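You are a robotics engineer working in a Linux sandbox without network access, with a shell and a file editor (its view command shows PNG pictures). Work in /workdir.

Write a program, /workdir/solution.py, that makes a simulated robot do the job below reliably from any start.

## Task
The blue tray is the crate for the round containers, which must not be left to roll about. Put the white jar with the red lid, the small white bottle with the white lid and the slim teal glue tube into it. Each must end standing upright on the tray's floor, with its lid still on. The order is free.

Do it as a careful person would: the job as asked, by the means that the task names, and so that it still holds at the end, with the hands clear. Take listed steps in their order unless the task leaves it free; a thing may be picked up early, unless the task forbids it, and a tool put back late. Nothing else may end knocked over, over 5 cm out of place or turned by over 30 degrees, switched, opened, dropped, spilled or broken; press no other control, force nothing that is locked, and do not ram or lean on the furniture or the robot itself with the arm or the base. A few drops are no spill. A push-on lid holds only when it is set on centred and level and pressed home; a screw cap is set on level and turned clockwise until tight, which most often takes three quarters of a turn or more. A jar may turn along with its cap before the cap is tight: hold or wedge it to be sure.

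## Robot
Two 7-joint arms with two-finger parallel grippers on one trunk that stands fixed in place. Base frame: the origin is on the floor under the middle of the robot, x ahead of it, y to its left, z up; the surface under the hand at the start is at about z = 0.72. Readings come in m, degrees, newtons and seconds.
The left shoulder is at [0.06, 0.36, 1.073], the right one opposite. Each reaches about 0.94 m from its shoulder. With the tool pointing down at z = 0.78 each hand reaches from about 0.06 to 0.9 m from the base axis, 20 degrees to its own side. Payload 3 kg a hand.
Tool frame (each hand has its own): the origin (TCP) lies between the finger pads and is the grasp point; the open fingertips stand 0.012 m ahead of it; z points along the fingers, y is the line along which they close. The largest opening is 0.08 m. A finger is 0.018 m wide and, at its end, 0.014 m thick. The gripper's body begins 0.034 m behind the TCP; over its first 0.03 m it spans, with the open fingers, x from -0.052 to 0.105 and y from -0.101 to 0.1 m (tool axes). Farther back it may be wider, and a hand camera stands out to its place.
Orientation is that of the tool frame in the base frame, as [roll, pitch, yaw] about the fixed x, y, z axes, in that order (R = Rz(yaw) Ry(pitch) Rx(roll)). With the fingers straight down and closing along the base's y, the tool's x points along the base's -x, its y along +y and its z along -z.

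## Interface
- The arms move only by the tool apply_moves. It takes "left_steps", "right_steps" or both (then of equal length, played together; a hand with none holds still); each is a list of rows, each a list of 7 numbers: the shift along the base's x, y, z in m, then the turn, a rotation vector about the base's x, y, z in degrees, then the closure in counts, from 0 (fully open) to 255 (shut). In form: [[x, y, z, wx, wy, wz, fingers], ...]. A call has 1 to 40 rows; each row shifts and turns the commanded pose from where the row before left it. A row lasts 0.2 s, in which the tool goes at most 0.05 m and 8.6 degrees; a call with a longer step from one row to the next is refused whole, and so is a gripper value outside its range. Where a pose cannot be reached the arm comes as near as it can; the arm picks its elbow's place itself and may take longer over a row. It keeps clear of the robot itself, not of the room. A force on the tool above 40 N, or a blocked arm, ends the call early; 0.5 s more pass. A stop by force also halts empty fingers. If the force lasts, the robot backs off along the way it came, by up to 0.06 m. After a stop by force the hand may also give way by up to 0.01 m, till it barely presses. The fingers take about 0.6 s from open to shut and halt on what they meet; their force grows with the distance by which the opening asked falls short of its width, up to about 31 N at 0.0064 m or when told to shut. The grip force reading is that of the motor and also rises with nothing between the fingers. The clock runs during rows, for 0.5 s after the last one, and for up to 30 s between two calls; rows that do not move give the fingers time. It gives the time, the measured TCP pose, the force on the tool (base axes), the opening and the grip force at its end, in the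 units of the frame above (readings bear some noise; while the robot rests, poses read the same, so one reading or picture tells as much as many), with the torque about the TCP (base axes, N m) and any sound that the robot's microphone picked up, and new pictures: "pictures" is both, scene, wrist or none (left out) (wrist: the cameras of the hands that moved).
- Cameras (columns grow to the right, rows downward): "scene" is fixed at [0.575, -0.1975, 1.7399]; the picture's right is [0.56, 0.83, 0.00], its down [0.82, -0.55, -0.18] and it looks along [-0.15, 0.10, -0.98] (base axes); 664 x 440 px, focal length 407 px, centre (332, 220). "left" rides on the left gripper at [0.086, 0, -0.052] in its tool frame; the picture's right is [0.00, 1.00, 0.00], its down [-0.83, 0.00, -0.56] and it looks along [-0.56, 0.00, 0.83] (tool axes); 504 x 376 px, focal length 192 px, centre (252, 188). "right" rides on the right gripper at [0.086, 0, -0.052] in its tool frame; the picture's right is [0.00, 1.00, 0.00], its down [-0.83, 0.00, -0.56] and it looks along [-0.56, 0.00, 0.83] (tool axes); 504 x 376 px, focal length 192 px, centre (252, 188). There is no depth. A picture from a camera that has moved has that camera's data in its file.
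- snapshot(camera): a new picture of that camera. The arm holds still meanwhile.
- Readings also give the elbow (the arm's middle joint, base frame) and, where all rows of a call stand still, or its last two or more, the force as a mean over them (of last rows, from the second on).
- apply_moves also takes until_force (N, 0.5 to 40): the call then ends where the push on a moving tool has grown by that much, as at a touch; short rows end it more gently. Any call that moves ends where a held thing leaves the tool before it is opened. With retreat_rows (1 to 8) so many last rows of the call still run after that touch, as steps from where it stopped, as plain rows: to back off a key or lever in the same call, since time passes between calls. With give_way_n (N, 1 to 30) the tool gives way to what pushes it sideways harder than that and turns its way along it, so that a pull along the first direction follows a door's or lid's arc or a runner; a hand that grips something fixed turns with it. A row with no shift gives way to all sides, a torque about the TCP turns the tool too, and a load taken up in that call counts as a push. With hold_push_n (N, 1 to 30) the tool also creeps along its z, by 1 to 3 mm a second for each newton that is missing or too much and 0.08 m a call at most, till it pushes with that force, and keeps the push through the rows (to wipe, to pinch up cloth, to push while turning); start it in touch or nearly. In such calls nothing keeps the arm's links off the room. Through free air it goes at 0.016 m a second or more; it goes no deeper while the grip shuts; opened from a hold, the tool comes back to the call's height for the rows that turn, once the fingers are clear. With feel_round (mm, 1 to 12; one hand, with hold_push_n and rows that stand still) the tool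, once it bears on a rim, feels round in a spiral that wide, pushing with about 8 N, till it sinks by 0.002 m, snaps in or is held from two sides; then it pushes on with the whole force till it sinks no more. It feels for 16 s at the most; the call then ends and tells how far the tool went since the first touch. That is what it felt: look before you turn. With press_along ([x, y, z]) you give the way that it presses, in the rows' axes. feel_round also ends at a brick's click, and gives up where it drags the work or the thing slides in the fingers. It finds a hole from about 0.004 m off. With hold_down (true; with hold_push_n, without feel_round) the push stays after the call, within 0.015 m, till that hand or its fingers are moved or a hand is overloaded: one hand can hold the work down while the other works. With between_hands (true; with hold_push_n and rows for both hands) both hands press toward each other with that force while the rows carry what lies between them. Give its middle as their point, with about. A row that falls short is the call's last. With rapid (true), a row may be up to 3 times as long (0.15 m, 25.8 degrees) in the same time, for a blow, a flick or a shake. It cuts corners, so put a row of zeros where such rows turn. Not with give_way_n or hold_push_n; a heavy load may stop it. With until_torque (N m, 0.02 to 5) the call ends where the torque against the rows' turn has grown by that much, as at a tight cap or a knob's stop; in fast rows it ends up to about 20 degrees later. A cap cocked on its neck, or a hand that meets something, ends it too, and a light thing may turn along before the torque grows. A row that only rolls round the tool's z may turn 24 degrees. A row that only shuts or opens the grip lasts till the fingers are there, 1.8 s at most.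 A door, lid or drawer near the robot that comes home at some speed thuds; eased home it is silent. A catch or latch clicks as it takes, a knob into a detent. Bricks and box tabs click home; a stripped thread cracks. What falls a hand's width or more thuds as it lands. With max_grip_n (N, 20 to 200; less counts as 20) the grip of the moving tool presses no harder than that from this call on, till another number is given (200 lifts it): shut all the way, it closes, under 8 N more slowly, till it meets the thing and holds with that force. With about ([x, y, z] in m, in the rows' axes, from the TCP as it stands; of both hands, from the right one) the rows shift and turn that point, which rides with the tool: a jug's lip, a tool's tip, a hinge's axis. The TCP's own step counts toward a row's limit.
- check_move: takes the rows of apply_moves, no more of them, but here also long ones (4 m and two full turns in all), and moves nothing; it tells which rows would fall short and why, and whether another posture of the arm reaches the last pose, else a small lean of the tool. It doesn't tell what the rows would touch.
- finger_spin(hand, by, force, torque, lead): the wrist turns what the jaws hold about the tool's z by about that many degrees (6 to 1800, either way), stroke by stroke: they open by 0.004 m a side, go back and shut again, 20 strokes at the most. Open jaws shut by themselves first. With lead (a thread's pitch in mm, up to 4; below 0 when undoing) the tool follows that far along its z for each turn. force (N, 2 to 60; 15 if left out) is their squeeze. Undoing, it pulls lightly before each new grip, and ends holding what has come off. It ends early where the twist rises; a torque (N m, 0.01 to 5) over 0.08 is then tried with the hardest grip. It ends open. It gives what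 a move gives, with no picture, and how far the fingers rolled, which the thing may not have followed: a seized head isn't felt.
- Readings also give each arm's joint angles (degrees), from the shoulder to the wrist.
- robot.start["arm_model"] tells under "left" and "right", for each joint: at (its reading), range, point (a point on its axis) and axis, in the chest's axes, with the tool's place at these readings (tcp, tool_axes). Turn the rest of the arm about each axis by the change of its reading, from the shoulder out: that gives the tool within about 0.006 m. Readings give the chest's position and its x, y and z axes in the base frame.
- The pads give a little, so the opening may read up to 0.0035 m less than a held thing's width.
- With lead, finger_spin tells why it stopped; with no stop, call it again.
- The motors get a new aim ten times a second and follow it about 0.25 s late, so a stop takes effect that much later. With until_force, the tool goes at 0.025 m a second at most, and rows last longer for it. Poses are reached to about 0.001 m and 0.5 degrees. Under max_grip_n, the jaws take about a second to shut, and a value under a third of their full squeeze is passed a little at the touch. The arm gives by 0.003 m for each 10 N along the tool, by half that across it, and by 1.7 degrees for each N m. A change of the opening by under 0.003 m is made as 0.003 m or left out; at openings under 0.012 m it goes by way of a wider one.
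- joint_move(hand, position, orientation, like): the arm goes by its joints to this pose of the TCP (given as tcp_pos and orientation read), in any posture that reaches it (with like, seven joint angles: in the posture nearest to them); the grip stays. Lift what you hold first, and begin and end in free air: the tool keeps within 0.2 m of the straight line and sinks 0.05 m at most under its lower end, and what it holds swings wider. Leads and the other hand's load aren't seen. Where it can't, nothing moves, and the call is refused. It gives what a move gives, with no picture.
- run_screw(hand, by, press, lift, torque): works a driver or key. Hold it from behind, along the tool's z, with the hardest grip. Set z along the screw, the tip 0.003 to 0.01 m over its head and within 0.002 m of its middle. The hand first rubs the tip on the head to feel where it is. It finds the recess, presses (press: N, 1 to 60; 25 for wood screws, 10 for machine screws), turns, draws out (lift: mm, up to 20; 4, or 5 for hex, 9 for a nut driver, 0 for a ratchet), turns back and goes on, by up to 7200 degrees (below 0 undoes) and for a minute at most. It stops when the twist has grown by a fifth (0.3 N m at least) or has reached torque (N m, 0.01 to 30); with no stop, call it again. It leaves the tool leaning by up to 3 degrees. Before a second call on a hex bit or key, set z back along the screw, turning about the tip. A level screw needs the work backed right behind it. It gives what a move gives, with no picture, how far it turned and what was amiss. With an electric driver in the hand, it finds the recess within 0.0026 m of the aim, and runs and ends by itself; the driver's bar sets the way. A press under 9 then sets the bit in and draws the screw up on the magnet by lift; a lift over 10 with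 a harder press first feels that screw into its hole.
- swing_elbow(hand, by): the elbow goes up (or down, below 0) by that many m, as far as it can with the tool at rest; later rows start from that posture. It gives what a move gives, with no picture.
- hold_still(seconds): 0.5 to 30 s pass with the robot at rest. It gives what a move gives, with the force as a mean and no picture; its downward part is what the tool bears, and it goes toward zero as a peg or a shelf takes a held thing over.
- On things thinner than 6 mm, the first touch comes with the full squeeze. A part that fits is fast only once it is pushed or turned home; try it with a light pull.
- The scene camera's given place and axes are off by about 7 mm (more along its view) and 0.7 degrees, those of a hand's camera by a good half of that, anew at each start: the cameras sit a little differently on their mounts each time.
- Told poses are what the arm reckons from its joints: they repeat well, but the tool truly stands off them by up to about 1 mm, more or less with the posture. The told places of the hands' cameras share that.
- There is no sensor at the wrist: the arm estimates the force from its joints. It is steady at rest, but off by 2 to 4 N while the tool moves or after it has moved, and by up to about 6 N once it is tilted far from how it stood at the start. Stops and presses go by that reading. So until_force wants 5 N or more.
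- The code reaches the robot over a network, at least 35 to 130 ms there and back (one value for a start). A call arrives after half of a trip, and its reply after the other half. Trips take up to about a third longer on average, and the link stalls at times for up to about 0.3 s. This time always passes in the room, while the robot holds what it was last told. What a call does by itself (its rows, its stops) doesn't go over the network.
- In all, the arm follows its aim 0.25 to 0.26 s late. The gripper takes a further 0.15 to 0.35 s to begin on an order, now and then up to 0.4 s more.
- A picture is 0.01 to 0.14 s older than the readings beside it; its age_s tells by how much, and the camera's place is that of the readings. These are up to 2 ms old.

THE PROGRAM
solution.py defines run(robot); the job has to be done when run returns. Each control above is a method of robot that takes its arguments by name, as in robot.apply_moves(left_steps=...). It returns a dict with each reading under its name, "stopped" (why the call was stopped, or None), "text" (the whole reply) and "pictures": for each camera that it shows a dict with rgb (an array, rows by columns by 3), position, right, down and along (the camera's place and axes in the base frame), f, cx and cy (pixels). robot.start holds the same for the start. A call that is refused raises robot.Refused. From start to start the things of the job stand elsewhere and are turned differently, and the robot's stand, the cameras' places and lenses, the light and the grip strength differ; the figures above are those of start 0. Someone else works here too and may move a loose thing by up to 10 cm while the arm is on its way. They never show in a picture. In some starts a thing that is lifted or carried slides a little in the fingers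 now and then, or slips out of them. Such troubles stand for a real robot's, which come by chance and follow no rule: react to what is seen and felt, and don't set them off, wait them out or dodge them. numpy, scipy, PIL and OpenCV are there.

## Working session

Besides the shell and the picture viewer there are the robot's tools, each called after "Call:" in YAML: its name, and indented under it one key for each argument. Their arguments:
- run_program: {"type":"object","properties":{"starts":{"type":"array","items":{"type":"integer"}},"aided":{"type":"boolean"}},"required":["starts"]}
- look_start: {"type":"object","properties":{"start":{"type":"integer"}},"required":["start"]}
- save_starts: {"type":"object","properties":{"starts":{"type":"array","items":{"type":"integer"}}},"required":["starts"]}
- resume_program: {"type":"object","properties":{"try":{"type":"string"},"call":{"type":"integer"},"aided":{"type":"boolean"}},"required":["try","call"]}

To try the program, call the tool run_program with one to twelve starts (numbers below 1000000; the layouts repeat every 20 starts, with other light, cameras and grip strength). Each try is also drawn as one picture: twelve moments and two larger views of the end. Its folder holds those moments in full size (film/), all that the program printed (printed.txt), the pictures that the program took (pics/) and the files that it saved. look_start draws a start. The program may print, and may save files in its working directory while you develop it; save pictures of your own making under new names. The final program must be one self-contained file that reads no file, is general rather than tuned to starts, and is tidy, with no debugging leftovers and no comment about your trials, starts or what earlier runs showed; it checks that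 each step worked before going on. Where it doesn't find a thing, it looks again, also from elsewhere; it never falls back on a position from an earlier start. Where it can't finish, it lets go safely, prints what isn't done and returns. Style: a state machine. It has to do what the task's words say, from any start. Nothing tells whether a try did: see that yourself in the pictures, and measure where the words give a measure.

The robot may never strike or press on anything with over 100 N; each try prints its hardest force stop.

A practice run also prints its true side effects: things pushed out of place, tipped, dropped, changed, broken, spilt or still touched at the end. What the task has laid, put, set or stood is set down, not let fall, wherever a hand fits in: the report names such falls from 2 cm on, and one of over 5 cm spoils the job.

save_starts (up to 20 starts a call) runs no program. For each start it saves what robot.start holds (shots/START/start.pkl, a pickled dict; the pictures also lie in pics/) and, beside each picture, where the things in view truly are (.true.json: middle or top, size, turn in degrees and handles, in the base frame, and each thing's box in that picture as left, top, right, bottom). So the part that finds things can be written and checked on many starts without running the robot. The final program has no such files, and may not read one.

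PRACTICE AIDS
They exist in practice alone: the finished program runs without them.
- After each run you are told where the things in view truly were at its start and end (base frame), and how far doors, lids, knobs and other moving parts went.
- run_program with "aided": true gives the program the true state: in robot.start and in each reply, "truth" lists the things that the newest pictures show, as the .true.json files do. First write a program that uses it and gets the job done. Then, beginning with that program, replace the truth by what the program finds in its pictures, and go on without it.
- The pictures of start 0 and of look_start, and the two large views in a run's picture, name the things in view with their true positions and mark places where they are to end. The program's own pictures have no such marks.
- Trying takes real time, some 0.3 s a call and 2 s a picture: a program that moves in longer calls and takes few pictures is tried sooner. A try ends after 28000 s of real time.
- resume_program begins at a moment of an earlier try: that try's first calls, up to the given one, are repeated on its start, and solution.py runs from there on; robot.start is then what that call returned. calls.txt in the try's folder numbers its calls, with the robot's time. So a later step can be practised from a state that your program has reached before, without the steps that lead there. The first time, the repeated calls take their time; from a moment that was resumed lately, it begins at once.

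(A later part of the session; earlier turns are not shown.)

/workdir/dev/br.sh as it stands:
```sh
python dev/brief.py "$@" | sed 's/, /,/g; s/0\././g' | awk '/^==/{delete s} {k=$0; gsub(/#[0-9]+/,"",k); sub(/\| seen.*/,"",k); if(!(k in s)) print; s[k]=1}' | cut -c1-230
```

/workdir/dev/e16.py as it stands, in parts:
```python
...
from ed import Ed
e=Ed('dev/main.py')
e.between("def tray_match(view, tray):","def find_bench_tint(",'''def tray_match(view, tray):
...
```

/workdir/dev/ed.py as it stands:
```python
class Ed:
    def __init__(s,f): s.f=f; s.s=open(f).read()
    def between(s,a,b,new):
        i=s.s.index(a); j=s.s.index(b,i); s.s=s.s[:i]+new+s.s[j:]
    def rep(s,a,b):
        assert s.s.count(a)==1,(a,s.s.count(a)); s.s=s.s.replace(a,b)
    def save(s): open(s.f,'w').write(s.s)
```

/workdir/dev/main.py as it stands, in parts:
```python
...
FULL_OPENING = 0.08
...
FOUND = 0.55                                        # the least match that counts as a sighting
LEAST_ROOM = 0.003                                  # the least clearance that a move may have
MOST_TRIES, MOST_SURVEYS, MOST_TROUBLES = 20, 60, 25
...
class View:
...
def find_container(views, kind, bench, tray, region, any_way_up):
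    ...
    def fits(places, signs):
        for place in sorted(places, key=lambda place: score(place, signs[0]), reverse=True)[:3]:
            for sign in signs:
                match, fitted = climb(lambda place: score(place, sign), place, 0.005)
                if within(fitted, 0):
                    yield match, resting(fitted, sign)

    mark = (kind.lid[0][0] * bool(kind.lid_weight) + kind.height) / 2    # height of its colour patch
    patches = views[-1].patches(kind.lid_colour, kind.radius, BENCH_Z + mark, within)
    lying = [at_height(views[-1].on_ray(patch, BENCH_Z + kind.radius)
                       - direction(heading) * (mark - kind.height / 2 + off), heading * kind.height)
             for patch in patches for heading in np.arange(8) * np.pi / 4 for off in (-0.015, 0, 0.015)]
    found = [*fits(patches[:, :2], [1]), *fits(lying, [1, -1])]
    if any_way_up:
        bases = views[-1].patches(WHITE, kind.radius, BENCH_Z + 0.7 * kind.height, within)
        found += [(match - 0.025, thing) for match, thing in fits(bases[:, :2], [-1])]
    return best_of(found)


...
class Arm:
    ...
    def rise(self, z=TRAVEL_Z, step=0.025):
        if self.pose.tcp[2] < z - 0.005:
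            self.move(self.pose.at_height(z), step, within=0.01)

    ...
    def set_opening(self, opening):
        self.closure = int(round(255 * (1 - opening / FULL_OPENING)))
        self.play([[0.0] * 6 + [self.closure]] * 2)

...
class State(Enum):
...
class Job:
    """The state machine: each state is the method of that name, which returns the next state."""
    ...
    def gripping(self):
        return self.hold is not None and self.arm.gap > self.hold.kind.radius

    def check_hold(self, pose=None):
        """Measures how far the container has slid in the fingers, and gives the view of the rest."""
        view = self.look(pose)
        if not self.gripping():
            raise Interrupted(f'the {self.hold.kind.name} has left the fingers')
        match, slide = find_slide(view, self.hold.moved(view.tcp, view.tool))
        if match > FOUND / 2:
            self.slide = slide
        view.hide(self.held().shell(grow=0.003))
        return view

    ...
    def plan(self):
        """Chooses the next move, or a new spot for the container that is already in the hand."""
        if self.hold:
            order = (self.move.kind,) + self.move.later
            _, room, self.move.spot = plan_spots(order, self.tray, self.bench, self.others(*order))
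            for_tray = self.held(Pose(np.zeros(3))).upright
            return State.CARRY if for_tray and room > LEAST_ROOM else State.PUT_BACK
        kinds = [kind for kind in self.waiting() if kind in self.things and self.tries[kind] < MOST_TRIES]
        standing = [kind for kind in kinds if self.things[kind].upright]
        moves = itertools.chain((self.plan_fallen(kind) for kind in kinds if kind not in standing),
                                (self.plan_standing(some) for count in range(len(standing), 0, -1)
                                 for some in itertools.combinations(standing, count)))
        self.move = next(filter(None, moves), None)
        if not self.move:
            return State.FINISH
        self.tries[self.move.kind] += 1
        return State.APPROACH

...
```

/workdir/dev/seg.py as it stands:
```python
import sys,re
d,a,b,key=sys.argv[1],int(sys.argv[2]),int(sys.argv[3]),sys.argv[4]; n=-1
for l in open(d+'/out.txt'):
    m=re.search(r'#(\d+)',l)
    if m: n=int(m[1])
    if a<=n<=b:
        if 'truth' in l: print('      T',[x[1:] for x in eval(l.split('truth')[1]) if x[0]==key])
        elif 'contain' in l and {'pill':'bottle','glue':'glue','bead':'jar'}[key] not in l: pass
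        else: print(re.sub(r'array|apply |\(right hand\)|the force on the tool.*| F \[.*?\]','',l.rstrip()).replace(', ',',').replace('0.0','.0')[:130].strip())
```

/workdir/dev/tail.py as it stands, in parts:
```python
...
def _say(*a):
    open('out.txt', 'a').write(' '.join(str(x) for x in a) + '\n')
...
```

Call:
run_program:
  starts: [59,71,72,73,74,75]
  aided: true

```text
start 59: the program ran to its end; ended at 588 s after 332 calls; force stops 0; side effects: none; picture: runs/016_start59/film.png
truly, at the start (base frame, m): bead pot middle [0.481, 0.187, 0.754], turned -90.0 degrees; sorting tray top [0.723, -0.145, 0.724], turned 2.0 degrees; pill bottle middle [0.481, 0.037, 0.745], turned -90.0 degrees; glue stick middle [0.511, -0.151, 0.768], turned -102.0 degrees; bead pot lid middle [0.481, 0.187, 0.785], turned -90.0 degrees; clip box middle [0.655, 0.278, 0.733], turned -10.0 degrees; kitchen scale tare button middle [0.664, 0.08, 0.739], slid to -0.0 (shut 0.0, open 0.002); long toy block middle [0.68, 0.36, 0.735], turned -65.0 degrees; kitchen scale middle [0.75, 0.135, 0.729], turned -90.0 degrees; pill bottle lid middle [0.481, 0.037, 0.767], turned -90.0 degrees; checker board middle [0.825, 0.35, 0.725], turned -86.0 degrees; CAL button middle [0.972, 0.23, 0.771], slid to -0.0 (shut 0.0, open 0.002); CLR button middle [0.972, 0.18, 0.771], slid to -0.0 (shut 0.0, open 0.002); SCAN button middle [0.972, 0.28, 0.771], slid to -0.0 (shut 0.0, open 0.002); sorting tray middle [0.723, -0.145, 0.74], turned 2.0 degrees; console power switch middle [0.981, 0.105, 0.792], turned to -22.0 degrees (shut -22.0, open 22.0)
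truly, at the end (base frame, m): bead pot middle [0.699, -0.188, 0.758], turned -14.0 degrees; sorting tray top [0.723, -0.145, 0.724], turned 2.0 degrees; pill bottle middle [0.748, -0.118, 0.749], turned -5.0 degrees; glue stick middle [0.678, -0.082, 0.772], turned 29.0 degrees; bead pot lid middle [0.699, -0.188, 0.789], turned -14.0 degrees
truly, parts that move: kitchen scale tare button slides from 0 (shut) to 2 (open) mm: -0 at the start, -0 to -0 on the way, -0 at the end; CAL button slides from 0 (shut) to 2 (open) mm: -0 at the start, -0 to -0 on the way, -0 at the end; CLR button slides from 0 (shut) to 2 (open) mm: -0 at the start, -0 to -0 on the way, -0 at the end; SCAN button slides from 0 (shut) to 2 (open) mm: -0 at the start, -0 to -0 on the way, -0 at the end; console power switch turns from -22 (shut) to 22 (open) degrees: -22 at the start, -22 to -22 on the way, -22 at the end
carry was interrupted: the glue tube has left the fingers
lift was interrupted: stopped in row 4 (right hand): the held thing left the tool; the commanded pose is now the measured one
Done: all three containers stand in the tray.

start 71: the program ran to its end; ended at 322 s after 191 calls; force stops 0; side effects: none; picture: runs/016_start71/film.png
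truly, at the start (base frame, m): bead pot middle [0.381, 0.137, 0.754], turned -90.0 degrees; sorting tray top [0.704, -0.193, 0.724], turned 4.0 degrees; pill bottle middle [0.381, -0.013, 0.745], turned -90.0 degrees; glue stick middle [0.377, -0.069, 0.768], turned -168.0 degrees; kitchen scale middle [0.65, 0.085, 0.729], turned -90.0 degrees; kitchen scale tare button middle [0.564, 0.03, 0.739], slid to -0.0 (shut 0.0, open 0.002); clip box middle [0.555, 0.228, 0.733], turned -10.0 degrees; long toy block middle [0.58, 0.31, 0.735], turned -65.0 degrees; bead pot lid middle [0.381, 0.137, 0.785], turned -90.0 degrees; CLR button middle [0.872, 0.13, 0.771], slid to -0.0 (shut 0.0, open 0.002); checker board middle [0.725, 0.3, 0.725], turned -86.0 degrees; CAL button middle [0.872, 0.18, 0.771], slid to -0.0 (shut 0.0, open 0.002); pill bottle lid middle [0.381, -0.013, 0.767], turned -90.0 degrees; SCAN button middle [0.872, 0.23, 0.771], slid to -0.0 (shut 0.0, open 0.002); sorting tray middle [0.704, -0.193, 0.74], turned 4.0 degrees; camera console cord middle [0.879, -0.099, 0.727]
truly, at the end (base frame, m): bead pot middle [0.698, -0.244, 0.758], turned 3.0 degrees; sorting tray top [0.704, -0.193, 0.724], turned 4.0 degrees; pill bottle middle [0.654, -0.169, 0.749], turned 36.0 degrees; glue stick middle [0.737, -0.127, 0.772], turned 129.0 degrees; pill bottle lid middle [0.654, -0.169, 0.771], turned 36.0 degrees; bead pot lid middle [0.698, -0.244, 0.789], turned 3.0 degrees
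truly, parts that move: kitchen scale tare button slides from 0 (shut) to 2 (open) mm: -0 at the start, -0 to -0 on the way, -0 at the end; CLR button slides from 0 (shut) to 2 (open) mm: -0 at the start, -0 to -0 on the way, -0 at the end; CAL button slides from 0 (shut) to 2 (open) mm: -0 at the start, -0 to -0 on the way, -0 at the end; SCAN button slides from 0 (shut) to 2 (open) mm: -0 at the start, -0 to -0 on the way, -0 at the end; console power switch turns from -22 (shut) to 22 (open) degrees: -22 at the start, -22 to -22 on the way, -22 at the end
set_down was interrupted: the glue tube has left the fingers
carry was interrupted: the bottle has left the fingers
Done: all three containers stand in the tray.

start 72: the program ran to its end; ended at 319 s after 193 calls; force stops 0; side effects: none; picture: runs/016_start72/film.png
truly, at the start (base frame, m): bead pot middle [0.431, 0.137, 0.754], turned -90.0 degrees; sorting tray top [0.735, -0.187, 0.724], turned -175.0 degrees; pill bottle middle [0.431, -0.013, 0.745], turned -90.0 degrees; glue stick middle [0.39, -0.217, 0.768], turned -85.0 degrees; clip box middle [0.605, 0.228, 0.733], turned -10.0 degrees; bead pot lid middle [0.431, 0.137, 0.785], turned -90.0 degrees; kitchen scale middle [0.7, 0.085, 0.729], turned -90.0 degrees; kitchen scale tare button middle [0.614, 0.03, 0.739], slid to -0.0 (shut 0.0, open 0.002); long toy block middle [0.63, 0.31, 0.735], turned -65.0 degrees; pill bottle lid middle [0.431, -0.013, 0.767], turned -90.0 degrees; checker board middle [0.775, 0.3, 0.725], turned -86.0 degrees; CAL button middle [0.922, 0.18, 0.771], slid to -0.0 (shut 0.0, open 0.002); CLR button middle [0.922, 0.13, 0.771], slid to -0.0 (shut 0.0, open 0.002); SCAN button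 middle [0.922, 0.23, 0.771], slid to -0.0 (shut 0.0, open 0.002); sorting tray middle [0.735, -0.187, 0.74], turned -175.0 degrees
truly, at the end (base frame, m): bead pot middle [0.72, -0.237, 0.758], turned -4.0 degrees; sorting tray top [0.735, -0.187, 0.724], turned -175.0 degrees; pill bottle middle [0.686, -0.162, 0.749], turned 133.0 degrees; glue stick middle [0.77, -0.127, 0.772], turned -88.0 degrees; bead pot lid middle [0.72, -0.237, 0.789], turned -4.0 degrees; pill bottle lid middle [0.686, -0.162, 0.771], turned 133.0 degrees
truly, parts that move: kitchen scale tare button slides from 0 (shut) to 2 (open) mm: -0 at the start, -0 to -0 on the way, -0 at the end; CAL button slides from 0 (shut) to 2 (open) mm: -0 at the start, -0 to -0 on the way, -0 at the end; CLR button slides from 0 (shut) to 2 (open) mm: -0 at the start, -0 to -0 on the way, -0 at the end; SCAN button slides from 0 (shut) to 2 (open) mm: -0 at the start, -0 to -0 on the way, -0 at the end; console power switch turns from -22 (shut) to 22 (open) degrees: -22 at the start, -22 to -22 on the way, -22 at the end
carry was interrupted: the bottle has left the fingers
Done: all three containers stand in the tray.

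start 73: the program ran to its end; ended at 170 s after 101 calls; force stops 0; side effects: glue stick bin4 tipped; glue stick bin4 was dropped, not set down; picture: runs/016_start73/film.png
truly, at the start (base frame, m): bead pot middle [0.431, 0.187, 0.754], turned -90.0 degrees; sorting tray top [0.616, -0.116, 0.724], turned -177.0 degrees; pill bottle middle [0.431, 0.037, 0.745], turned -90.0 degrees; glue stick middle [0.321, 0.039, 0.768], turned 62.0 degrees; bead pot lid middle [0.431, 0.187, 0.785], turned -90.0 degrees; clip box middle [0.605, 0.278, 0.733], turned -10.0 degrees; long toy block middle [0.63, 0.36, 0.735], turned -65.0 degrees; kitchen scale tare button middle [0.614, 0.08, 0.739], slid to -0.0 (shut 0.0, open 0.002); pill bottle lid middle [0.431, 0.037, 0.767], turned -90.0 degrees; sorting tray middle [0.616, -0.116, 0.74], turned -177.0 degrees; kitchen scale middle [0.7, 0.135, 0.729], turned -90.0 degrees; checker board middle [0.775, 0.35, 0.725], turned -86.0 degrees
truly, at the end (base frame, m): bead pot middle [0.642, -0.078, 0.758], turned -84.0 degrees; sorting tray top [0.615, -0.116, 0.724], turned -176.0 degrees; pill bottle middle [0.61, -0.183, 0.749], turned 15.0 degrees; glue stick middle [0.585, -0.014, 0.737], turned 94.0 degrees; pill bottle lid middle [0.61, -0.183, 0.771], turned 15.0 degrees; bead pot lid middle [0.642, -0.078, 0.789], turned -84.0 degrees; sorting tray middle [0.615, -0.116, 0.74], turned -176.0 degrees
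truly, parts that move: kitchen scale tare button slides from 0 (shut) to 2 (open) mm: -0 at the start, -0 to -0 on the way, -0 at the end; console power switch turns from -22 (shut) to 22 (open) degrees: -22 at the start, -22 to -22 on the way, -22 at the end; CLR button slides from 0 (shut) to 2 (open) mm: -0 at the start, -0 to -0 on the way, -0 at the end; CAL button slides from 0 (shut) to 2 (open) mm: -0 at the start, -0 to -0 on the way, -0 at the end
carry was interrupted: the glue tube has left the fingers
Not done: the glue tube was not seen standing in the tray.

start 74: the program ran to its end; ended at 321 s after 191 calls; force stops 0; side effects: pill bottle was let fall 4 cm into its place; picture: runs/016_start74/film.png
truly, at the start (base frame, m): bead pot middle [0.381, 0.137, 0.754], turned -90.0 degrees; sorting tray top [0.722, -0.147, 0.724], turned 2.0 degrees; pill bottle middle [0.381, -0.013, 0.745], turned -90.0 degrees; glue stick middle [0.317, -0.218, 0.768], turned -15.0 degrees; bead pot lid middle [0.381, 0.137, 0.785], turned -90.0 degrees; pill bottle lid middle [0.381, -0.013, 0.767], turned -90.0 degrees; kitchen scale tare button middle [0.564, 0.03, 0.739], slid to -0.0 (shut 0.0, open 0.002); kitchen scale middle [0.65, 0.085, 0.729], turned -90.0 degrees; clip box middle [0.555, 0.228, 0.733], turned -10.0 degrees; sorting tray middle [0.722, -0.147, 0.74], turned 2.0 degrees; long toy block middle [0.58, 0.31, 0.735], turned -65.0 degrees; camera console plug middle [0.893, -0.185, 0.786], turned -90.0 degrees; checker board middle [0.725, 0.3, 0.725], turned -86.0 degrees; console power switch middle [0.881, 0.055, 0.792], turned to -22.0 degrees (shut -22.0, open 22.0)
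truly, at the end (base frame, m): bead pot middle [0.697, -0.11, 0.758], turned -124.0 degrees; sorting tray top [0.722, -0.147, 0.724], turned 2.0 degrees; pill bottle middle [0.752, -0.174, 0.749], turned 178.0 degrees; glue stick middle [0.68, -0.214, 0.772], turned 37.0 degrees; bead pot lid middle [0.697, -0.11, 0.789], turned -124.0 degrees
truly, parts that move: kitchen scale tare button slides from 0 (shut) to 2 (open) mm: -0 at the start, -0 to -0 on the way, -0 at the end; console power switch turns from -22 (shut) to 22 (open) degrees: -22 at the start, -22 to -22 on the way, -22 at the end; CLR button slides from 0 (shut) to 2 (open) mm: -0 at the start, -0 to -0 on the way, -0 at the end; CAL button slides from 0 (shut) to 2 (open) mm: -0 at the start, -0 to -0 on the way, -0 at the end; SCAN button slides from 0 (shut) to 2 (open) mm: -0 at the start, -0 to -0 on the way, -0 at the end
carry was interrupted: the bottle has left the fingers
Done: all three containers stand in the tray.

start 75: the program ran to its end; ended at 180 s after 102 calls; force stops 0; side effects: pill bottle tipped; pill bottle was dropped, not set down; picture: runs/016_start75/film.png
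truly, at the start (base frame, m): bead pot middle [0.381, 0.187, 0.754], turned -90.0 degrees; sorting tray top [0.658, -0.134, 0.724], turned 177.0 degrees; pill bottle middle [0.381, 0.037, 0.745], turned -90.0 degrees; glue stick middle [0.324, 0.019, 0.768], turned 25.0 degrees; clip box middle [0.555, 0.278, 0.733], turned -10.0 degrees; bead pot lid middle [0.381, 0.187, 0.785], turned -90.0 degrees; kitchen scale tare button middle [0.564, 0.08, 0.739], slid to -0.0 (shut 0.0, open 0.002); kitchen scale middle [0.65, 0.135, 0.729], turned -90.0 degrees; long toy block middle [0.58, 0.36, 0.735], turned -65.0 degrees; pill bottle lid middle [0.381, 0.037, 0.767], turned -90.0 degrees; checker board middle [0.725, 0.35, 0.725], turned -86.0 degrees; sorting tray middle [0.658, -0.134, 0.74], turned 177.0 degrees; CLR button middle [0.872, 0.18, 0.771], slid to -0.0 (shut 0.0, open 0.002); CAL button middle [0.872, 0.23, 0.771], slid to -0.0 (shut 0.0, open 0.002); SCAN button middle [0.872, 0.28, 0.771], slid to -0.0 (shut 0.0, open 0.002)
truly, at the end (base frame, m): bead pot middle [0.691, -0.108, 0.758], turned -90.0 degrees; sorting tray top [0.658, -0.134, 0.724], turned 177.0 degrees; pill bottle middle [0.581, -0.196, 0.742], turned 175.0 degrees; glue stick middle [0.616, -0.07, 0.772], turned -16.0 degrees; pill bottle lid middle [0.577, -0.218, 0.74], turned 175.0 degrees; bead pot lid middle [0.691, -0.108, 0.789], turned -90.0 degrees; sorting tray middle [0.658, -0.134, 0.74], turned 177.0 degrees; long toy block middle [0.58, 0.36, 0.735], turned -65.0 degrees
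truly, parts that move: kitchen scale tare button slides from 0 (shut) to 2 (open) mm: -0 at the start, -0 to -0 on the way, -0 at the end; CLR button slides from 0 (shut) to 2 (open) mm: -0 at the start, -0 to -0 on the way, -0 at the end; CAL button slides from 0 (shut) to 2 (open) mm: -0 at the start, -0 to -0 on the way, -0 at the end; SCAN button slides from 0 (shut) to 2 (open) mm: -0 at the start, -0 to -0 on the way, -0 at the end; console power switch turns from -22 (shut) to 22 (open) degrees: -22 at the start, -22 to -22 on the way, -22 at the end
carry was interrupted: the bottle has left the fingers
Not done: the bottle was not seen standing in the tray.
```

```bash
cd /workdir && sh dev/br.sh runs/016_start71 runs/016_start74 runs/016_start75 runs/016_start73; grep -n -B22 -A3 "has left the fingers" runs/016_start71/out.txt | sed -n 1,30p | cut -c1-220
```

```text
== runs/016_start71
   PREP SURV
   #6 bead[.381,.137,.754] glue[.377,-.069,.768] pill[.381,-.013,.745] | seen bot(.7,[.38,-.01],'up')jar(.75,[.38,.14],'up')glu(.65,[.38,-.07],'up')
   PLAN APPR:glu#6 GRAS LIFT CARR SET_ !!the glue tube has left the fingers RECO SURV
   #17 bead[.381,.137,.754] glue[.737,-.127,.772] pill[.381,-.013,.745] | seen glu(.83,[.74,-.12],'up')bot(.68,[.38,-.01],'up')jar(.75,[.38,.14],'up')
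   PLAN APPR:bot#17 GRAS LIFT !!staged drop bottle .98 CARR !!the bottle has left the fingers RECO SURV
   #26 bead[.381,.137,.754] glue[.737,-.127,.772] pill[.673,-.161,.742]/95 | seen glu(.84,[.74,-.13],'up')bot(.82,[.65,-.17],27)jar(.76,[.38,.14],'up')
   PLAN APPR:bot#26 GRAS LIFT CARR SET_ RELE SURV
   #34 bead[.381,.137,.754] glue[.737,-.127,.772] pill[.42,-.178,.738]/93 | seen glu(.83,[.74,-.12],'up')bot(.71,[.43,-.2],109)jar(.76,[.38,.14],'up')
   #42 bead[.381,.137,.754] glue[.737,-.127,.772] pill[.41,-.177,.745] | seen glu(.83,[.74,-.13],'up')bot(.67,[.41,-.18],'up')jar(.77,[.38,.14],'up')
   #51 bead[.381,.137,.754] glue[.737,-.127,.772] pill[.654,-.169,.749] | seen glu(.84,[.74,-.12],'up')bot(.79,[.65,-.17],'up')jar(.77,[.38,.14],'up')
   PLAN APPR:jar#51 GRAS LIFT CARR SET_ RELE SURV
   #58 bead[.698,-.244,.758] glue[.737,-.127,.772] pill[.654,-.169,.749] | seen jar(.86,[.7,-.24],'up')glu(.84,[.74,-.12],'up')bot(.78,[.65,-.17],'up')
   FINI
== runs/016_start74
   PREP SURV
   #6 bead[.381,.137,.754] glue[.317,-.218,.768] pill[.381,-.013,.745] | seen glu(.67,[.31,-.22],'up')bot(.69,[.38,-.01],'up')jar(.78,[.38,.14],'up')
   PLAN APPR:bot#6 GRAS LIFT !!staged drop bottle 1 CARR !!the bottle has left the fingers RECO SURV
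   #15 bead[.381,.137,.754] glue[.317,-.218,.768] pill[.724,-.173,.742]/95 | seen glu(.67,[.31,-.22],'up')bot(.87,[.75,-.17],-177)jar(.78,[.38,.14],'up')
   PLAN APPR:bot#15 GRAS LIFT CARR SET_ RELE SURV
   #23 bead[.381,.137,.754] glue[.317,-.218,.768] pill[.431,-.096,.738]/95 | seen bot(.72,[.44,-.12],110)jar(.77,[.38,.14],'up')glu(.66,[.31,-.22],'up')
   #32 bead[.381,.137,.754] glue[.317,-.218,.768] pill[.432,-.089,.745] | seen bot(.66,[.43,-.09],'up')jar(.76,[.38,.14],'up')glu(.65,[.31,-.22],'up')
   #41 bead[.381,.137,.754] glue[.317,-.218,.768] pill[.752,-.174,.749] | seen bot(.84,[.75,-.17],'up')jar(.75,[.38,.14],'up')glu(.66,[.31,-.22],'up')
   PLAN APPR:jar#41 GRAS LIFT CARR SET_ RELE SURV
   #50 bead[.697,-.11,.758] glue[.317,-.218,.768] pill[.752,-.174,.749] | seen jar(.87,[.69,-.11],'up')bot(.85,[.75,-.17],'up')glu(.65,[.31,-.22],'up')
   PLAN APPR:glu#50 GRAS LIFT CARR SET_ RELE SURV
   #57 bead[.697,-.11,.758] glue[.68,-.214,.772] pill[.752,-.174,.749] | seen jar(.86,[.69,-.11],'up')glu(.88,[.68,-.21],'up')bot(.85,[.75,-.17],'up')
   FINI
== runs/016_start75
   PREP SURV
   #6 bead[.381,.187,.754] glue[.324,.019,.768] pill[.381,.037,.745] | seen bot(.72,[.38,.04],'up')jar(.79,[.38,.19],'up')glu(.74,[.32,.02],'up')
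   PLAN APPR:jar#6 GRAS LIFT CARR SET_ RELE SURV
   #15 bead[.691,-.108,.758] glue[.324,.019,.768] pill[.381,.037,.745] | seen jar(.86,[.69,-.11],'up')bot(.71,[.38,.04],'up')glu(.73,[.32,.02],'up')
   PLAN APPR:glu#15 GRAS LIFT CARR SET_ RELE SURV
   #24 bead[.691,-.108,.758] glue[.616,-.069,.772] pill[.381,.037,.745] | seen jar(.86,[.69,-.11],'up')glu(.88,[.61,-.07],'up')bot(.72,[.38,.04],'up')
   PLAN APPR:bot#24 GRAS LIFT !!staged drop bottle 1 CARR !!the bottle has left the fingers RECO SURV
   #33 bead[.691,-.108,.758] glue[.616,-.07,.772] pill[.581,-.196,.742]/94 | seen jar(.86,[.69,-.11],'up')glu(.89,[.61,-.07],'up')bot(.8,[.58,-.17],-97)
   PLAN FINI
== runs/016_start73
   PREP SURV
   #6 bead[.431,.187,.754] glue[.321,.039,.768] pill[.431,.037,.745] | seen glu(.77,[.32,.04],'up')bot(.73,[.43,.04],'up')jar(.76,[.43,.19],'up')
   PLAN APPR:jar#6 GRAS LIFT CARR SET_ RELE SURV
   #15 bead[.642,-.078,.758] glue[.321,.039,.768] pill[.431,.037,.745] | seen jar(.86,[.64,-.08],'up')glu(.77,[.32,.04],'up')bot(.72,[.43,.04],'up')
   PLAN APPR:glu#15 GRAS LIFT !!staged drop glue tube 1 CARR !!the glue tube has left the fingers RECO SURV
   #24 bead[.642,-.078,.758] glue[.585,-.014,.737]/90 pill[.431,.037,.745] | seen jar(.86,[.64,-.08],'up')glu(.88,[.63,-.01],-176)bot(.72,[.43,.04],'up')
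   PLAN APPR:bot#24 GRAS LIFT CARR SET_ RELE SURV
   #33 bead[.642,-.078,.758] glue[.585,-.014,.737]/90 pill[.61,-.183,.749] | seen jar(.86,[.64,-.08],'up')glu(.88,[.63,-.01],-177)bot(.86,[.61,-.18],'up')
   PLAN FINI
64-        truth [('bead', [0.381, 0.137, 0.754], 0), ('glue', [0.377, -0.069, 0.768], 0), ('pill', [0.381, -0.013, 0.745], 0), ('sort', [0.704, -0.193, 0.74], 0)]
65-     apply 2 t 41.7 [0.3776, -0.0679, 0.7912] [179.9, 0.2, -117.4] gap 0.0238 F [-0.2, 0.0, 1.1]  
66-LIFT GLUE TUBE
67-     apply 5 t 43.3 [0.3768, -0.0681, 0.8784] [-179.8, 0.0, -117.3] gap 0.0231 F [-0.5, 1.2, 0.0]  
68-    #10 apply 1 t 44.1 [0.3769, -0.0679, 0.8784] [-179.8, 0.0, -117.3] gap 0.0231 F [-0.7, 1.3, 0.1]  
69-        truth [('bead', [0.381, 0.137, 0.754], 0), ('glue', [0.376, -0.069, 0.823], 0), ('pill', [0.381, -0.013, 0.745], 0), ('sort', [0.704, -0.193, 0.74], 0)]
70-      slide glue tube 0.82 0.032
71-     apply 2 t 45.1 [0.377, -0.0677, 0.9114] [-179.8, 0.0, -117.3] gap 0.0231 F [-0.9, 0.5, -1.2]  
72-    #11 apply 1 t 45.9 [0.3769, -0.0677, 0.9119] [-179.8, 0.0, -117.3] gap 0.0231 F [-1.2, 0.4, -1.3]  
73-        truth [('bead', [0.381, 0.137, 0.754], 0), ('glue', [0.376, -0.069, 0.854], 0), ('pill', [0.381, -0.013, 0.745], 0), ('sort', [0.704, -0.193, 0.74], 0)]
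74-      slide glue tube 0.83 0.035
75-CARRY GLUE TUBE
76-     apply 13 t 49.1 [0.7384, -0.128, 0.9141] [179.6, 0.5, -179.7] gap 0.0231 F [0.4, 1.0, -0.5]  
77-    #12 apply 1 t 49.9 [0.7384, -0.128, 0.9139] [179.6, 0.4, -179.7] gap 0.0231 F [0.3, 0.4, -1.0]  
78-        truth [('bead', [0.381, 0.137, 0.754], 0), ('glue', [0.737, -0.128, 0.856], 0), ('pill', [0.381, -0.013, 0.745], 0), ('sort', [0.704, -0.193, 0.74], 0)]
79-      slide glue tube 0.86 0.035
80-      spotcheck True 0.94 0.95 [ 1. -0.] 1.0 470
81-SET_DOWN GLUE TUBE
82-     apply 1 t 50.7 [0.7384, -0.1271, 0.9139] [-179.8, -0.1, -179.7] gap 0.0231 F [1.0, -0.2, -0.6]  
83-     apply 16 t 53.6 [0.7384, -0.1269, 0.8559] [-179.8, -0.1, -179.7] gap 0.0 F [-0.4, 0.0, 1.4] stopped in row 13 (right hand): the held thing left the tool; the commanded pose is now the measured one 
84-    #13 apply 1 t 54.4 [0.7384, -0.1269, 0.8562] [-179.9, -0.1, -179.7] gap 0.0 F [-0.4, 0.0, 1.3]  
85-        truth [('bead', [0.381, 0.137, 0.754], 0), ('glue', [0.737, -0.127, 0.772], 0), ('pill', [0.381, -0.013, 0.745], 0), ('sort', [0.704, -0.193, 0.74], 0)]
86:  !! the glue tube has left the fingers
87-RECOVER GLUE TUBE
88-     apply 2 t 55.4 [0.738, -0.1271, 0.8893] [-179.9, -0.1, -179.7] gap 0.0 F [1.1, 0.7, -1.0]  
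89-     apply 2 t 57.1 [0.738, -0.1271, 0.8896] [-179.9, -0.1, -179.7] gap 0.0797 F [1.0, 0.5, -0.8]  
--
129-      contain bottle 0.78 (array([ 0.3812, -0.011 ,  0.72  ]), array([0., 0., 1.]))
130-GRASP BOTTLE
131-     apply 2 t 83.8 [0.3792, -0.0108, 0.8103] [-179.8, 0.2, -122.5] gap 0.0797 F [-0.1, -0.4, 1.3]  
```

```bash
cd /workdir && cat > dev/slides2.py <<'E'
import glob,re,sys
for f in sorted(glob.glob('runs/*/out.txt')):
    seq=[];st=''
    def flush(end):
        global seq
        if seq and (max(s[1] for s in seq)>=0.004 or end.startswith('OUT')):
            print(f[5:-8],kind,' '.join(f'{a[:2]}{b*1000:.0f}' for a,b in seq),end)
        elif not seq and end.startswith('OUT'): print(f[5:-8],kind,end)
        seq=[]
    staged=False;kind='';lying=False
    for l in open(f):
        if l[:1].isupper():
            st=l.split()[0]
            if st=='GRASP': seq=[];kind=l.split()[1].lower();staged=False
            if st=='RELEASE': flush('ok')
        m=re.match(r'\s+slide .* (\S+) (\S+)$',l)
        if m and float(m[1])>.27: seq.append((st,float(m[2])))
        if 'staged drop' in l: staged=True
        if st=='GRASP' and 'apply' in l:
            m=re.search(r't \S+ \[\S+ \S+ (\S+)\]',l); z=float(m[1])
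        if '!!' in l and 'left the' in l and not staged and st!='SURVEY':
            kind+=f'(z{z:.3f})'
            flush('OUT '+st+' '+(re.search(r'row \d+',l) or [''])[0])
E
python dev/slides2.py
```

```text
007_start21 bottle LI6 CA9 SE8 ok
007_start21 glue LI5 CA1 SE4 ok
007_start22 glue LI0 CA4 SE4 ok
007_start22 bottle LI6 CA7 SE8 ok
007_start23 bottle LI3 CA9 SE5 ok
007_start25 glue LI32 LI31 CA31 SE31 ok
007_start26 bottle LI7 LI6 CA7 SE1 ok
007_start26 glue LI4 CA4 SE3 ok
007_start27 bottle LI7 LI-2 CA6 SE-1 ok
007_start28 bottle LI9 LI8 CA6 SE9 ok
008_start28 bottle LI3 CA7 SE-2 ok
008_start34 bottle LI1 CA9 SE10 ok
008_start35 bottle LI4 CA5 SE2 ok
008_start37 bottle LI6 LI6 CA6 SE6 ok
008_start39 glue(z0.791) OUT LIFT row 6
009_start43 glue(z0.790) OUT LIFT row 4
009_start43 bottle(z0.743) OUT LIFT row 4
009_start43 bottle LI3 CA1 SE1 SU4 SU1 SU1 SU-1 ok
010_start46 bottle LI5 CA1 ok
010_start47 bottle LI3 CA6 SE3 ok
010_start47 glue(z0.789) OUT LIFT row 4
010_start47 glue LI27 LI27 CA30 ok
010_start50 bottle LI6 LI7 CA6 SE6 ok
010_start50 glue(z0.737) LI-2 OUT CARRY row 16
010_start50 glue(z0.737) LI1 OUT CARRY row 3
010_start50 glue(z0.737) OUT LIFT row 5
010_start50 glue(z0.737) LI1 CA-2 OUT SET_DOWN 
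010_start53 bottle LI7 LI7 CA10 SE0 ok
012_start46 bottle(z0.742) OUT LIFT row 4
012_start46 bottle LI4 CA4 ok
012_start46 glue(z0.790) OUT LIFT row 5
012_start46 glue LI28 LI28 CA27 ok
012_start56 glue(z0.790) OUT LIFT row 5
012_start57 bottle LI8 LI9 CA2 ok
012_start58 bottle LI5 CA4 ok
013_start59 bottle LI5 CA8 ok
013_start59 jar LI20 LI20 CA20 ok
013_start61 bottle LI5 CA5 ok
013_start61 glue(z0.790) OUT LIFT row 5
015_start65 bottle LI2 CA-1 SU-1 SU0 SU2 SU0 CA4 ok
015_start65 jar(z0.764) OUT LIFT row 5
015_start65 glue(z0.791) LI0 OUT CARRY row 4
015_start65 glue(z0.736) LI1 OUT CARRY row 15
015_start65 glue(z0.736) OUT LIFT row 5
015_start65 glue(z0.737) LI0 OUT CARRY row 9
015_start65 glue(z0.737) OUT LIFT row 5
015_start65 glue(z0.790) OUT LIFT row 4
015_start67 glue(z0.790) OUT LIFT row 4
015_start67 glue LI33 LI32 CA33 ok
015_start68 bottle LI2 CA4 ok
015_start70 bottle LI19 LI38 LI37 CA38 ok
016_start59 bottle LI5 CA8 ok
016_start59 bottle LI5 CA7 ok
016_start59 glue(z0.741) OUT LIFT row 4
016_start59 bottle LI6 CA7 ok
016_start71 glue(z0.791) LI32 LI35 CA35 OUT SET_DOWN 
016_start72 bottle LI4 CA0 ok
016_start73 bottle LI1 CA6 ok
```

```bash
cd /workdir && python dev/seg.py runs/016_start74 9 11 pill | cut -c1-200 | head -30; echo ......; python dev/seg.py runs/016_start74 35 39 pill | cut -c1-200 | head -50
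```

```text
#9 1 t 40.7 [0.3797,-.0121,0.7455] [179.8,.0,-122.3] gap .0799
      T [([0.381, -0.013, 0.745], 0)]
2 t 42.9 [0.3796,-.0121,0.7455] [18.0,-0.2,-122.6] gap .036
LIFT BOTTLE
4 t 44.2 [0.3793,-.0117,0.8208] [18.0,-0.2,-122.6] gap .0353
#10 1 t 45.0 [0.3794,-.0118,0.8205] [18.0,-0.2,-122.6] gap .0353
      T [([0.379, -0.012, 0.82], 0)]
slide bottle 0.74 .002
14 t 48.4 [0.7524,-0.1757,0.8228] [-179.9,.0,-18.0] gap .0353
4 t 49.7 [0.7521,-0.1761,0.8078] [18.0,23.0,-179.8] gap .0353
!! staged drop bottle 1
2 t 50.9 [0.752,-0.1761,0.807] [179.9,23.0,-179.9] gap .0511
2 t 52.7 [0.7521,-0.1762,0.8071] [179.9,23.0,-179.9] gap .0
CARRY BOTTLE
4 t 54.0 [0.7521,-0.1748,0.823] [-179.9,0.2,179.9] gap .0
#11 1 t 54.8 [0.7521,-0.1752,0.8225] [-179.8,0.2,179.8] gap .0
      T [([0.724, -0.173, 0.742], 95)]
!! the bottle has left the fingers
RECOVER BOTTLE
3 t 56.0 [0.7512,-0.1752,0.8892] [-179.8,0.2,179.8] gap .0
2 t 57.7 [0.7521,-0.1746,0.8901] [179.8,0.2,179.8] gap .0794
SURVEY BOTTLE
3 t 59.0 [0.7521,-0.1749,0.9605] [-179.7,.0,179.8] gap .0794
3 t 60.2 [0.679,-.0979,0.9595] [179.9,0.1,18.0] gap .0794
......
#35 1 t 196.1 [0.4313,-.0904,0.7465] [179.6,0.2,155.9] gap .0797
      T [([0.432, -0.089, 0.745], 0)]
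2 t 197.7 [0.4313,-.0904,0.7464] [179.6,0.2,155.9] gap .036
LIFT BOTTLE
4 t 199.1 [0.4315,-.0898,0.8207] [-18.0,-0.3,156.0] gap .036
#36 1 t 199.8 [0.4318,-.0901,0.8205] [179.9,-0.2,155.9] gap .036
      T [([0.432, -0.09, 0.819], 0)]
slide bottle 0.56 .002
CARRY BOTTLE
12 t 202.9 [0.7505,-0.1743,0.8234] [-179.8,0.4,-179.8] gap .036
#37 1 t 203.7 [0.7506,-0.1754,0.8232] [-179.8,0.4,-179.9] gap .036
      T [([0.75, -0.176, 0.821], 0)]
slide bottle 0.86 .001
spotcheck True 0.81 0.87 [ 5. -0.] 1.0 1621
SET_DOWN BOTTLE
1 t 204.5 [0.752,-0.1756,0.823] [179.8,-0.2,-18.0] gap .036
13 t 207.6 [0.7518,-0.1753,0.7593] [-179.7,-0.1,179.5] gap .036
22 t 209.5 [0.7521,-0.1746,0.7508] [179.7,0.2,179.6] gap .036 stopped in row 7 :
RELEASE BOTTLE
2 t 210.9 [0.7521,-0.1746,0.7508] [179.7,0.2,179.6] gap .0509
5 t 212.4 [0.7517,-0.1749,0.7958] [-179.9,-0.1,179.9] gap .0509
4 t 213.8 [0.7518,-0.175,0.8899] [-179.9,-0.1,179.9] gap .0509
2 t 215.2 [0.7518,-0.1752,0.8899] [-179.9,-0.1,179.9] gap .0799
SURVEY BOTTLE
3 t 216.3 [0.7514,-0.1747,0.9608] [-179.9,-0.1,179.9] gap .0799
3 t 217.7 [0.679,-.0973,0.9595] [179.9,0.4,179.8] gap .0799
#38 1 t 218.4 [0.6792,-.0974,0.9595] [179.8,0.3,179.8] gap .0799
      T [([0.752, -0.174, 0.749], 0)]
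3 t 219.6 [0.6787,-0.1974,0.9597] [179.9,-0.2,-18.0] gap .0799
#39 1 t 220.3 [0.6788,-0.1974,0.9597] [18.0,-0.2,-18.0] gap .0799
      T [([0.752, -0.174, 0.749], 0)]
contain bottle 0.84 (([ 0.7506,-0.1743, 0.724 ]),([0.,0.,1.]))
tray 0.95 (([ 0.7187,-0.1473]),1.4)
8 t 223.9 [0.3812,-0.1602,1.0305] [18.0,.0,179.9] gap .0799
```

```bash
cd /workdir && grep -n -A24 "^LIFT BOTTLE" runs/015_start70/out.txt | sed -n 1,40p | cut -c1-190
```

```text
132:LIFT BOTTLE
133-     apply 4 t 92.5 [0.4305, -0.0136, 0.8221] [180.0, -0.1, 163.7] gap 0.0311 F [1.1, -0.1, 0.0]  
134-    #19 apply 1 t 93.3 [0.4304, -0.0135, 0.8221] [180.0, -0.1, 163.7] gap 0.0311 F [1.2, -0.2, -0.1]  
135-        truth [('bead', [0.631, -0.112, 0.758], 0), ('glue', [0.39, -0.148, 0.768], 0), ('pill', [0.429, -0.013, 0.801], 1), ('sort', [0.596, -0.153, 0.74], 0)]
136-      slide bottle 0.58 0.019
137-     apply 1 t 94.1 [0.4303, -0.0131, 0.8399] [180.0, -0.2, 163.6] gap 0.031 F [-0.1, 0.7, -0.7]  
138-    #20 apply 1 t 95.4 [0.4301, -0.0129, 0.84] [180.0, -0.1, 163.6] gap 0.0304 F [0.4, 0.2, -0.2]  
139-        truth [('bead', [0.631, -0.112, 0.758], 0), ('glue', [0.39, -0.148, 0.768], 0), ('pill', [0.43, -0.013, 0.801], 1), ('sort', [0.596, -0.153, 0.74], 0)]
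140-      slide bottle 0.71 0.038
141-     apply 1 t 96.2 [0.4305, -0.0132, 0.8596] [180.0, -0.2, 163.7] gap 0.0304 F [0.8, 0.4, 0.1]  
142-    #21 apply 1 t 96.9 [0.4305, -0.0131, 0.8594] [180.0, -0.1, 163.7] gap 0.0304 F [0.7, 0.6, 0.3]  
143-        truth [('bead', [0.631, -0.112, 0.758], 0), ('glue', [0.39, -0.148, 0.768], 0), ('pill', [0.43, -0.013, 0.82], 1), ('sort', [0.596, -0.153, 0.74], 0)]
144-      slide bottle 0.62 0.037
145-CARRY BOTTLE
146-     apply 8 t 99.1 [0.5525, -0.1875, 0.86] [179.8, 0.1, -155.3] gap 0.0304 F [0.8, 1.0, 0.4]  
147-    #22 apply 1 t 99.9 [0.5525, -0.188, 0.8599] [179.8, 0.1, -155.4] gap 0.0304 F [1.2, 0.6, 0.0]  
148-        truth [('bead', [0.631, -0.112, 0.758], 0), ('glue', [0.39, -0.148, 0.768], 0), ('pill', [0.552, -0.189, 0.821], 0), ('sort', [0.596, -0.153, 0.74], 0)]
149-      slide bottle 0.71 0.038
150-      spotcheck True 0.94 0.96 [-1. -1.] 1.0 1179
151-SET_DOWN BOTTLE
152-     apply 1 t 100.7 [0.5537, -0.1886, 0.8597] [-179.9, -0.3, -154.9] gap 0.0304 F [0.4, 0.4, -0.2]  
153-     apply 13 t 103.9 [0.5524, -0.189, 0.7963] [-179.8, 0.1, -154.9] gap 0.0304 F [0.9, 1.0, 1.0]  
154-     apply 22 t 105.9 [0.5528, -0.1887, 0.7882] [-179.8, 0.1, -154.9] gap 0.0304 F [0.5, 0.5, 0.9] stopped in row 7 (right hand): the force on the tool changed by as much as was asked; t
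155-RELEASE BOTTLE
156-     apply 2 t 107.2 [0.5517, -0.189, 0.7882] [-179.9, 0.1, -155.4] gap 0.0515 F [1.0, 0.0, 1.1]  
```

```bash
cd /workdir && python - <<'E'
import sys; sys.path.insert(0,'dev')
from ed import Ed
e=Ed('dev/main.py')
e.rep('''        if not self.gripping():
            if self.hold:
                self.upset.add(self.hold.kind)
            self.hold = None
            self.arm.rise()
            self.arm.set_opening(FULL_OPENING)
''','''        if self.hold:
            self.arm.set_opening(0)    # lets the fingers settle, so that their gap tells
            if not self.gripping():
                self.upset.add(self.hold.kind)
                self.hold = None
        if not self.hold:
            self.arm.rise()
            self.arm.set_opening(FULL_OPENING)
''')
e.rep('''        found += [(match - 0.025, thing) for match, thing in fits(bases[:, :2], [-1])]
''','''        found += [(match - HEADSTAND_DOUBT, thing) for match, thing in fits(bases[:, :2], [-1])]
''')
e.rep('''LEAST_ROOM = 0.003 ''','''HEADSTAND_DOUBT = 0.025                             # by how much upside down must match better
LEAST_ROOM = 0.003 ''')
e.save()
E
cat >> dev/stage_move.py <<'E'
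    if 'putback' in _MODES:
        real_carry, real_spots, st = Job.carry, plan_spots, {'n': int(rng.integers(3)), 'deny': False}
        def carry(self):
            nxt = real_carry(self); st['n'] -= 1
            if st['n'] == -1:
                st['deny'] = True; _say('  !! staged no room'); return State.SURVEY
            return nxt
        def spots(*a):
            r = real_spots(*a)
            if st['deny']: st['deny'] = False; return r[0], -1, r[2]
            return r
        Job.carry = carry; globals()['plan_spots'] = spots
E
(cat dev/main.py dev/tail.py dev/stage_move.py; echo "_MODES=('grasp','putback')") > solution.py; python -c "import ast;ast.parse(open('solution.py').read())"
```

```text
(no output)
```

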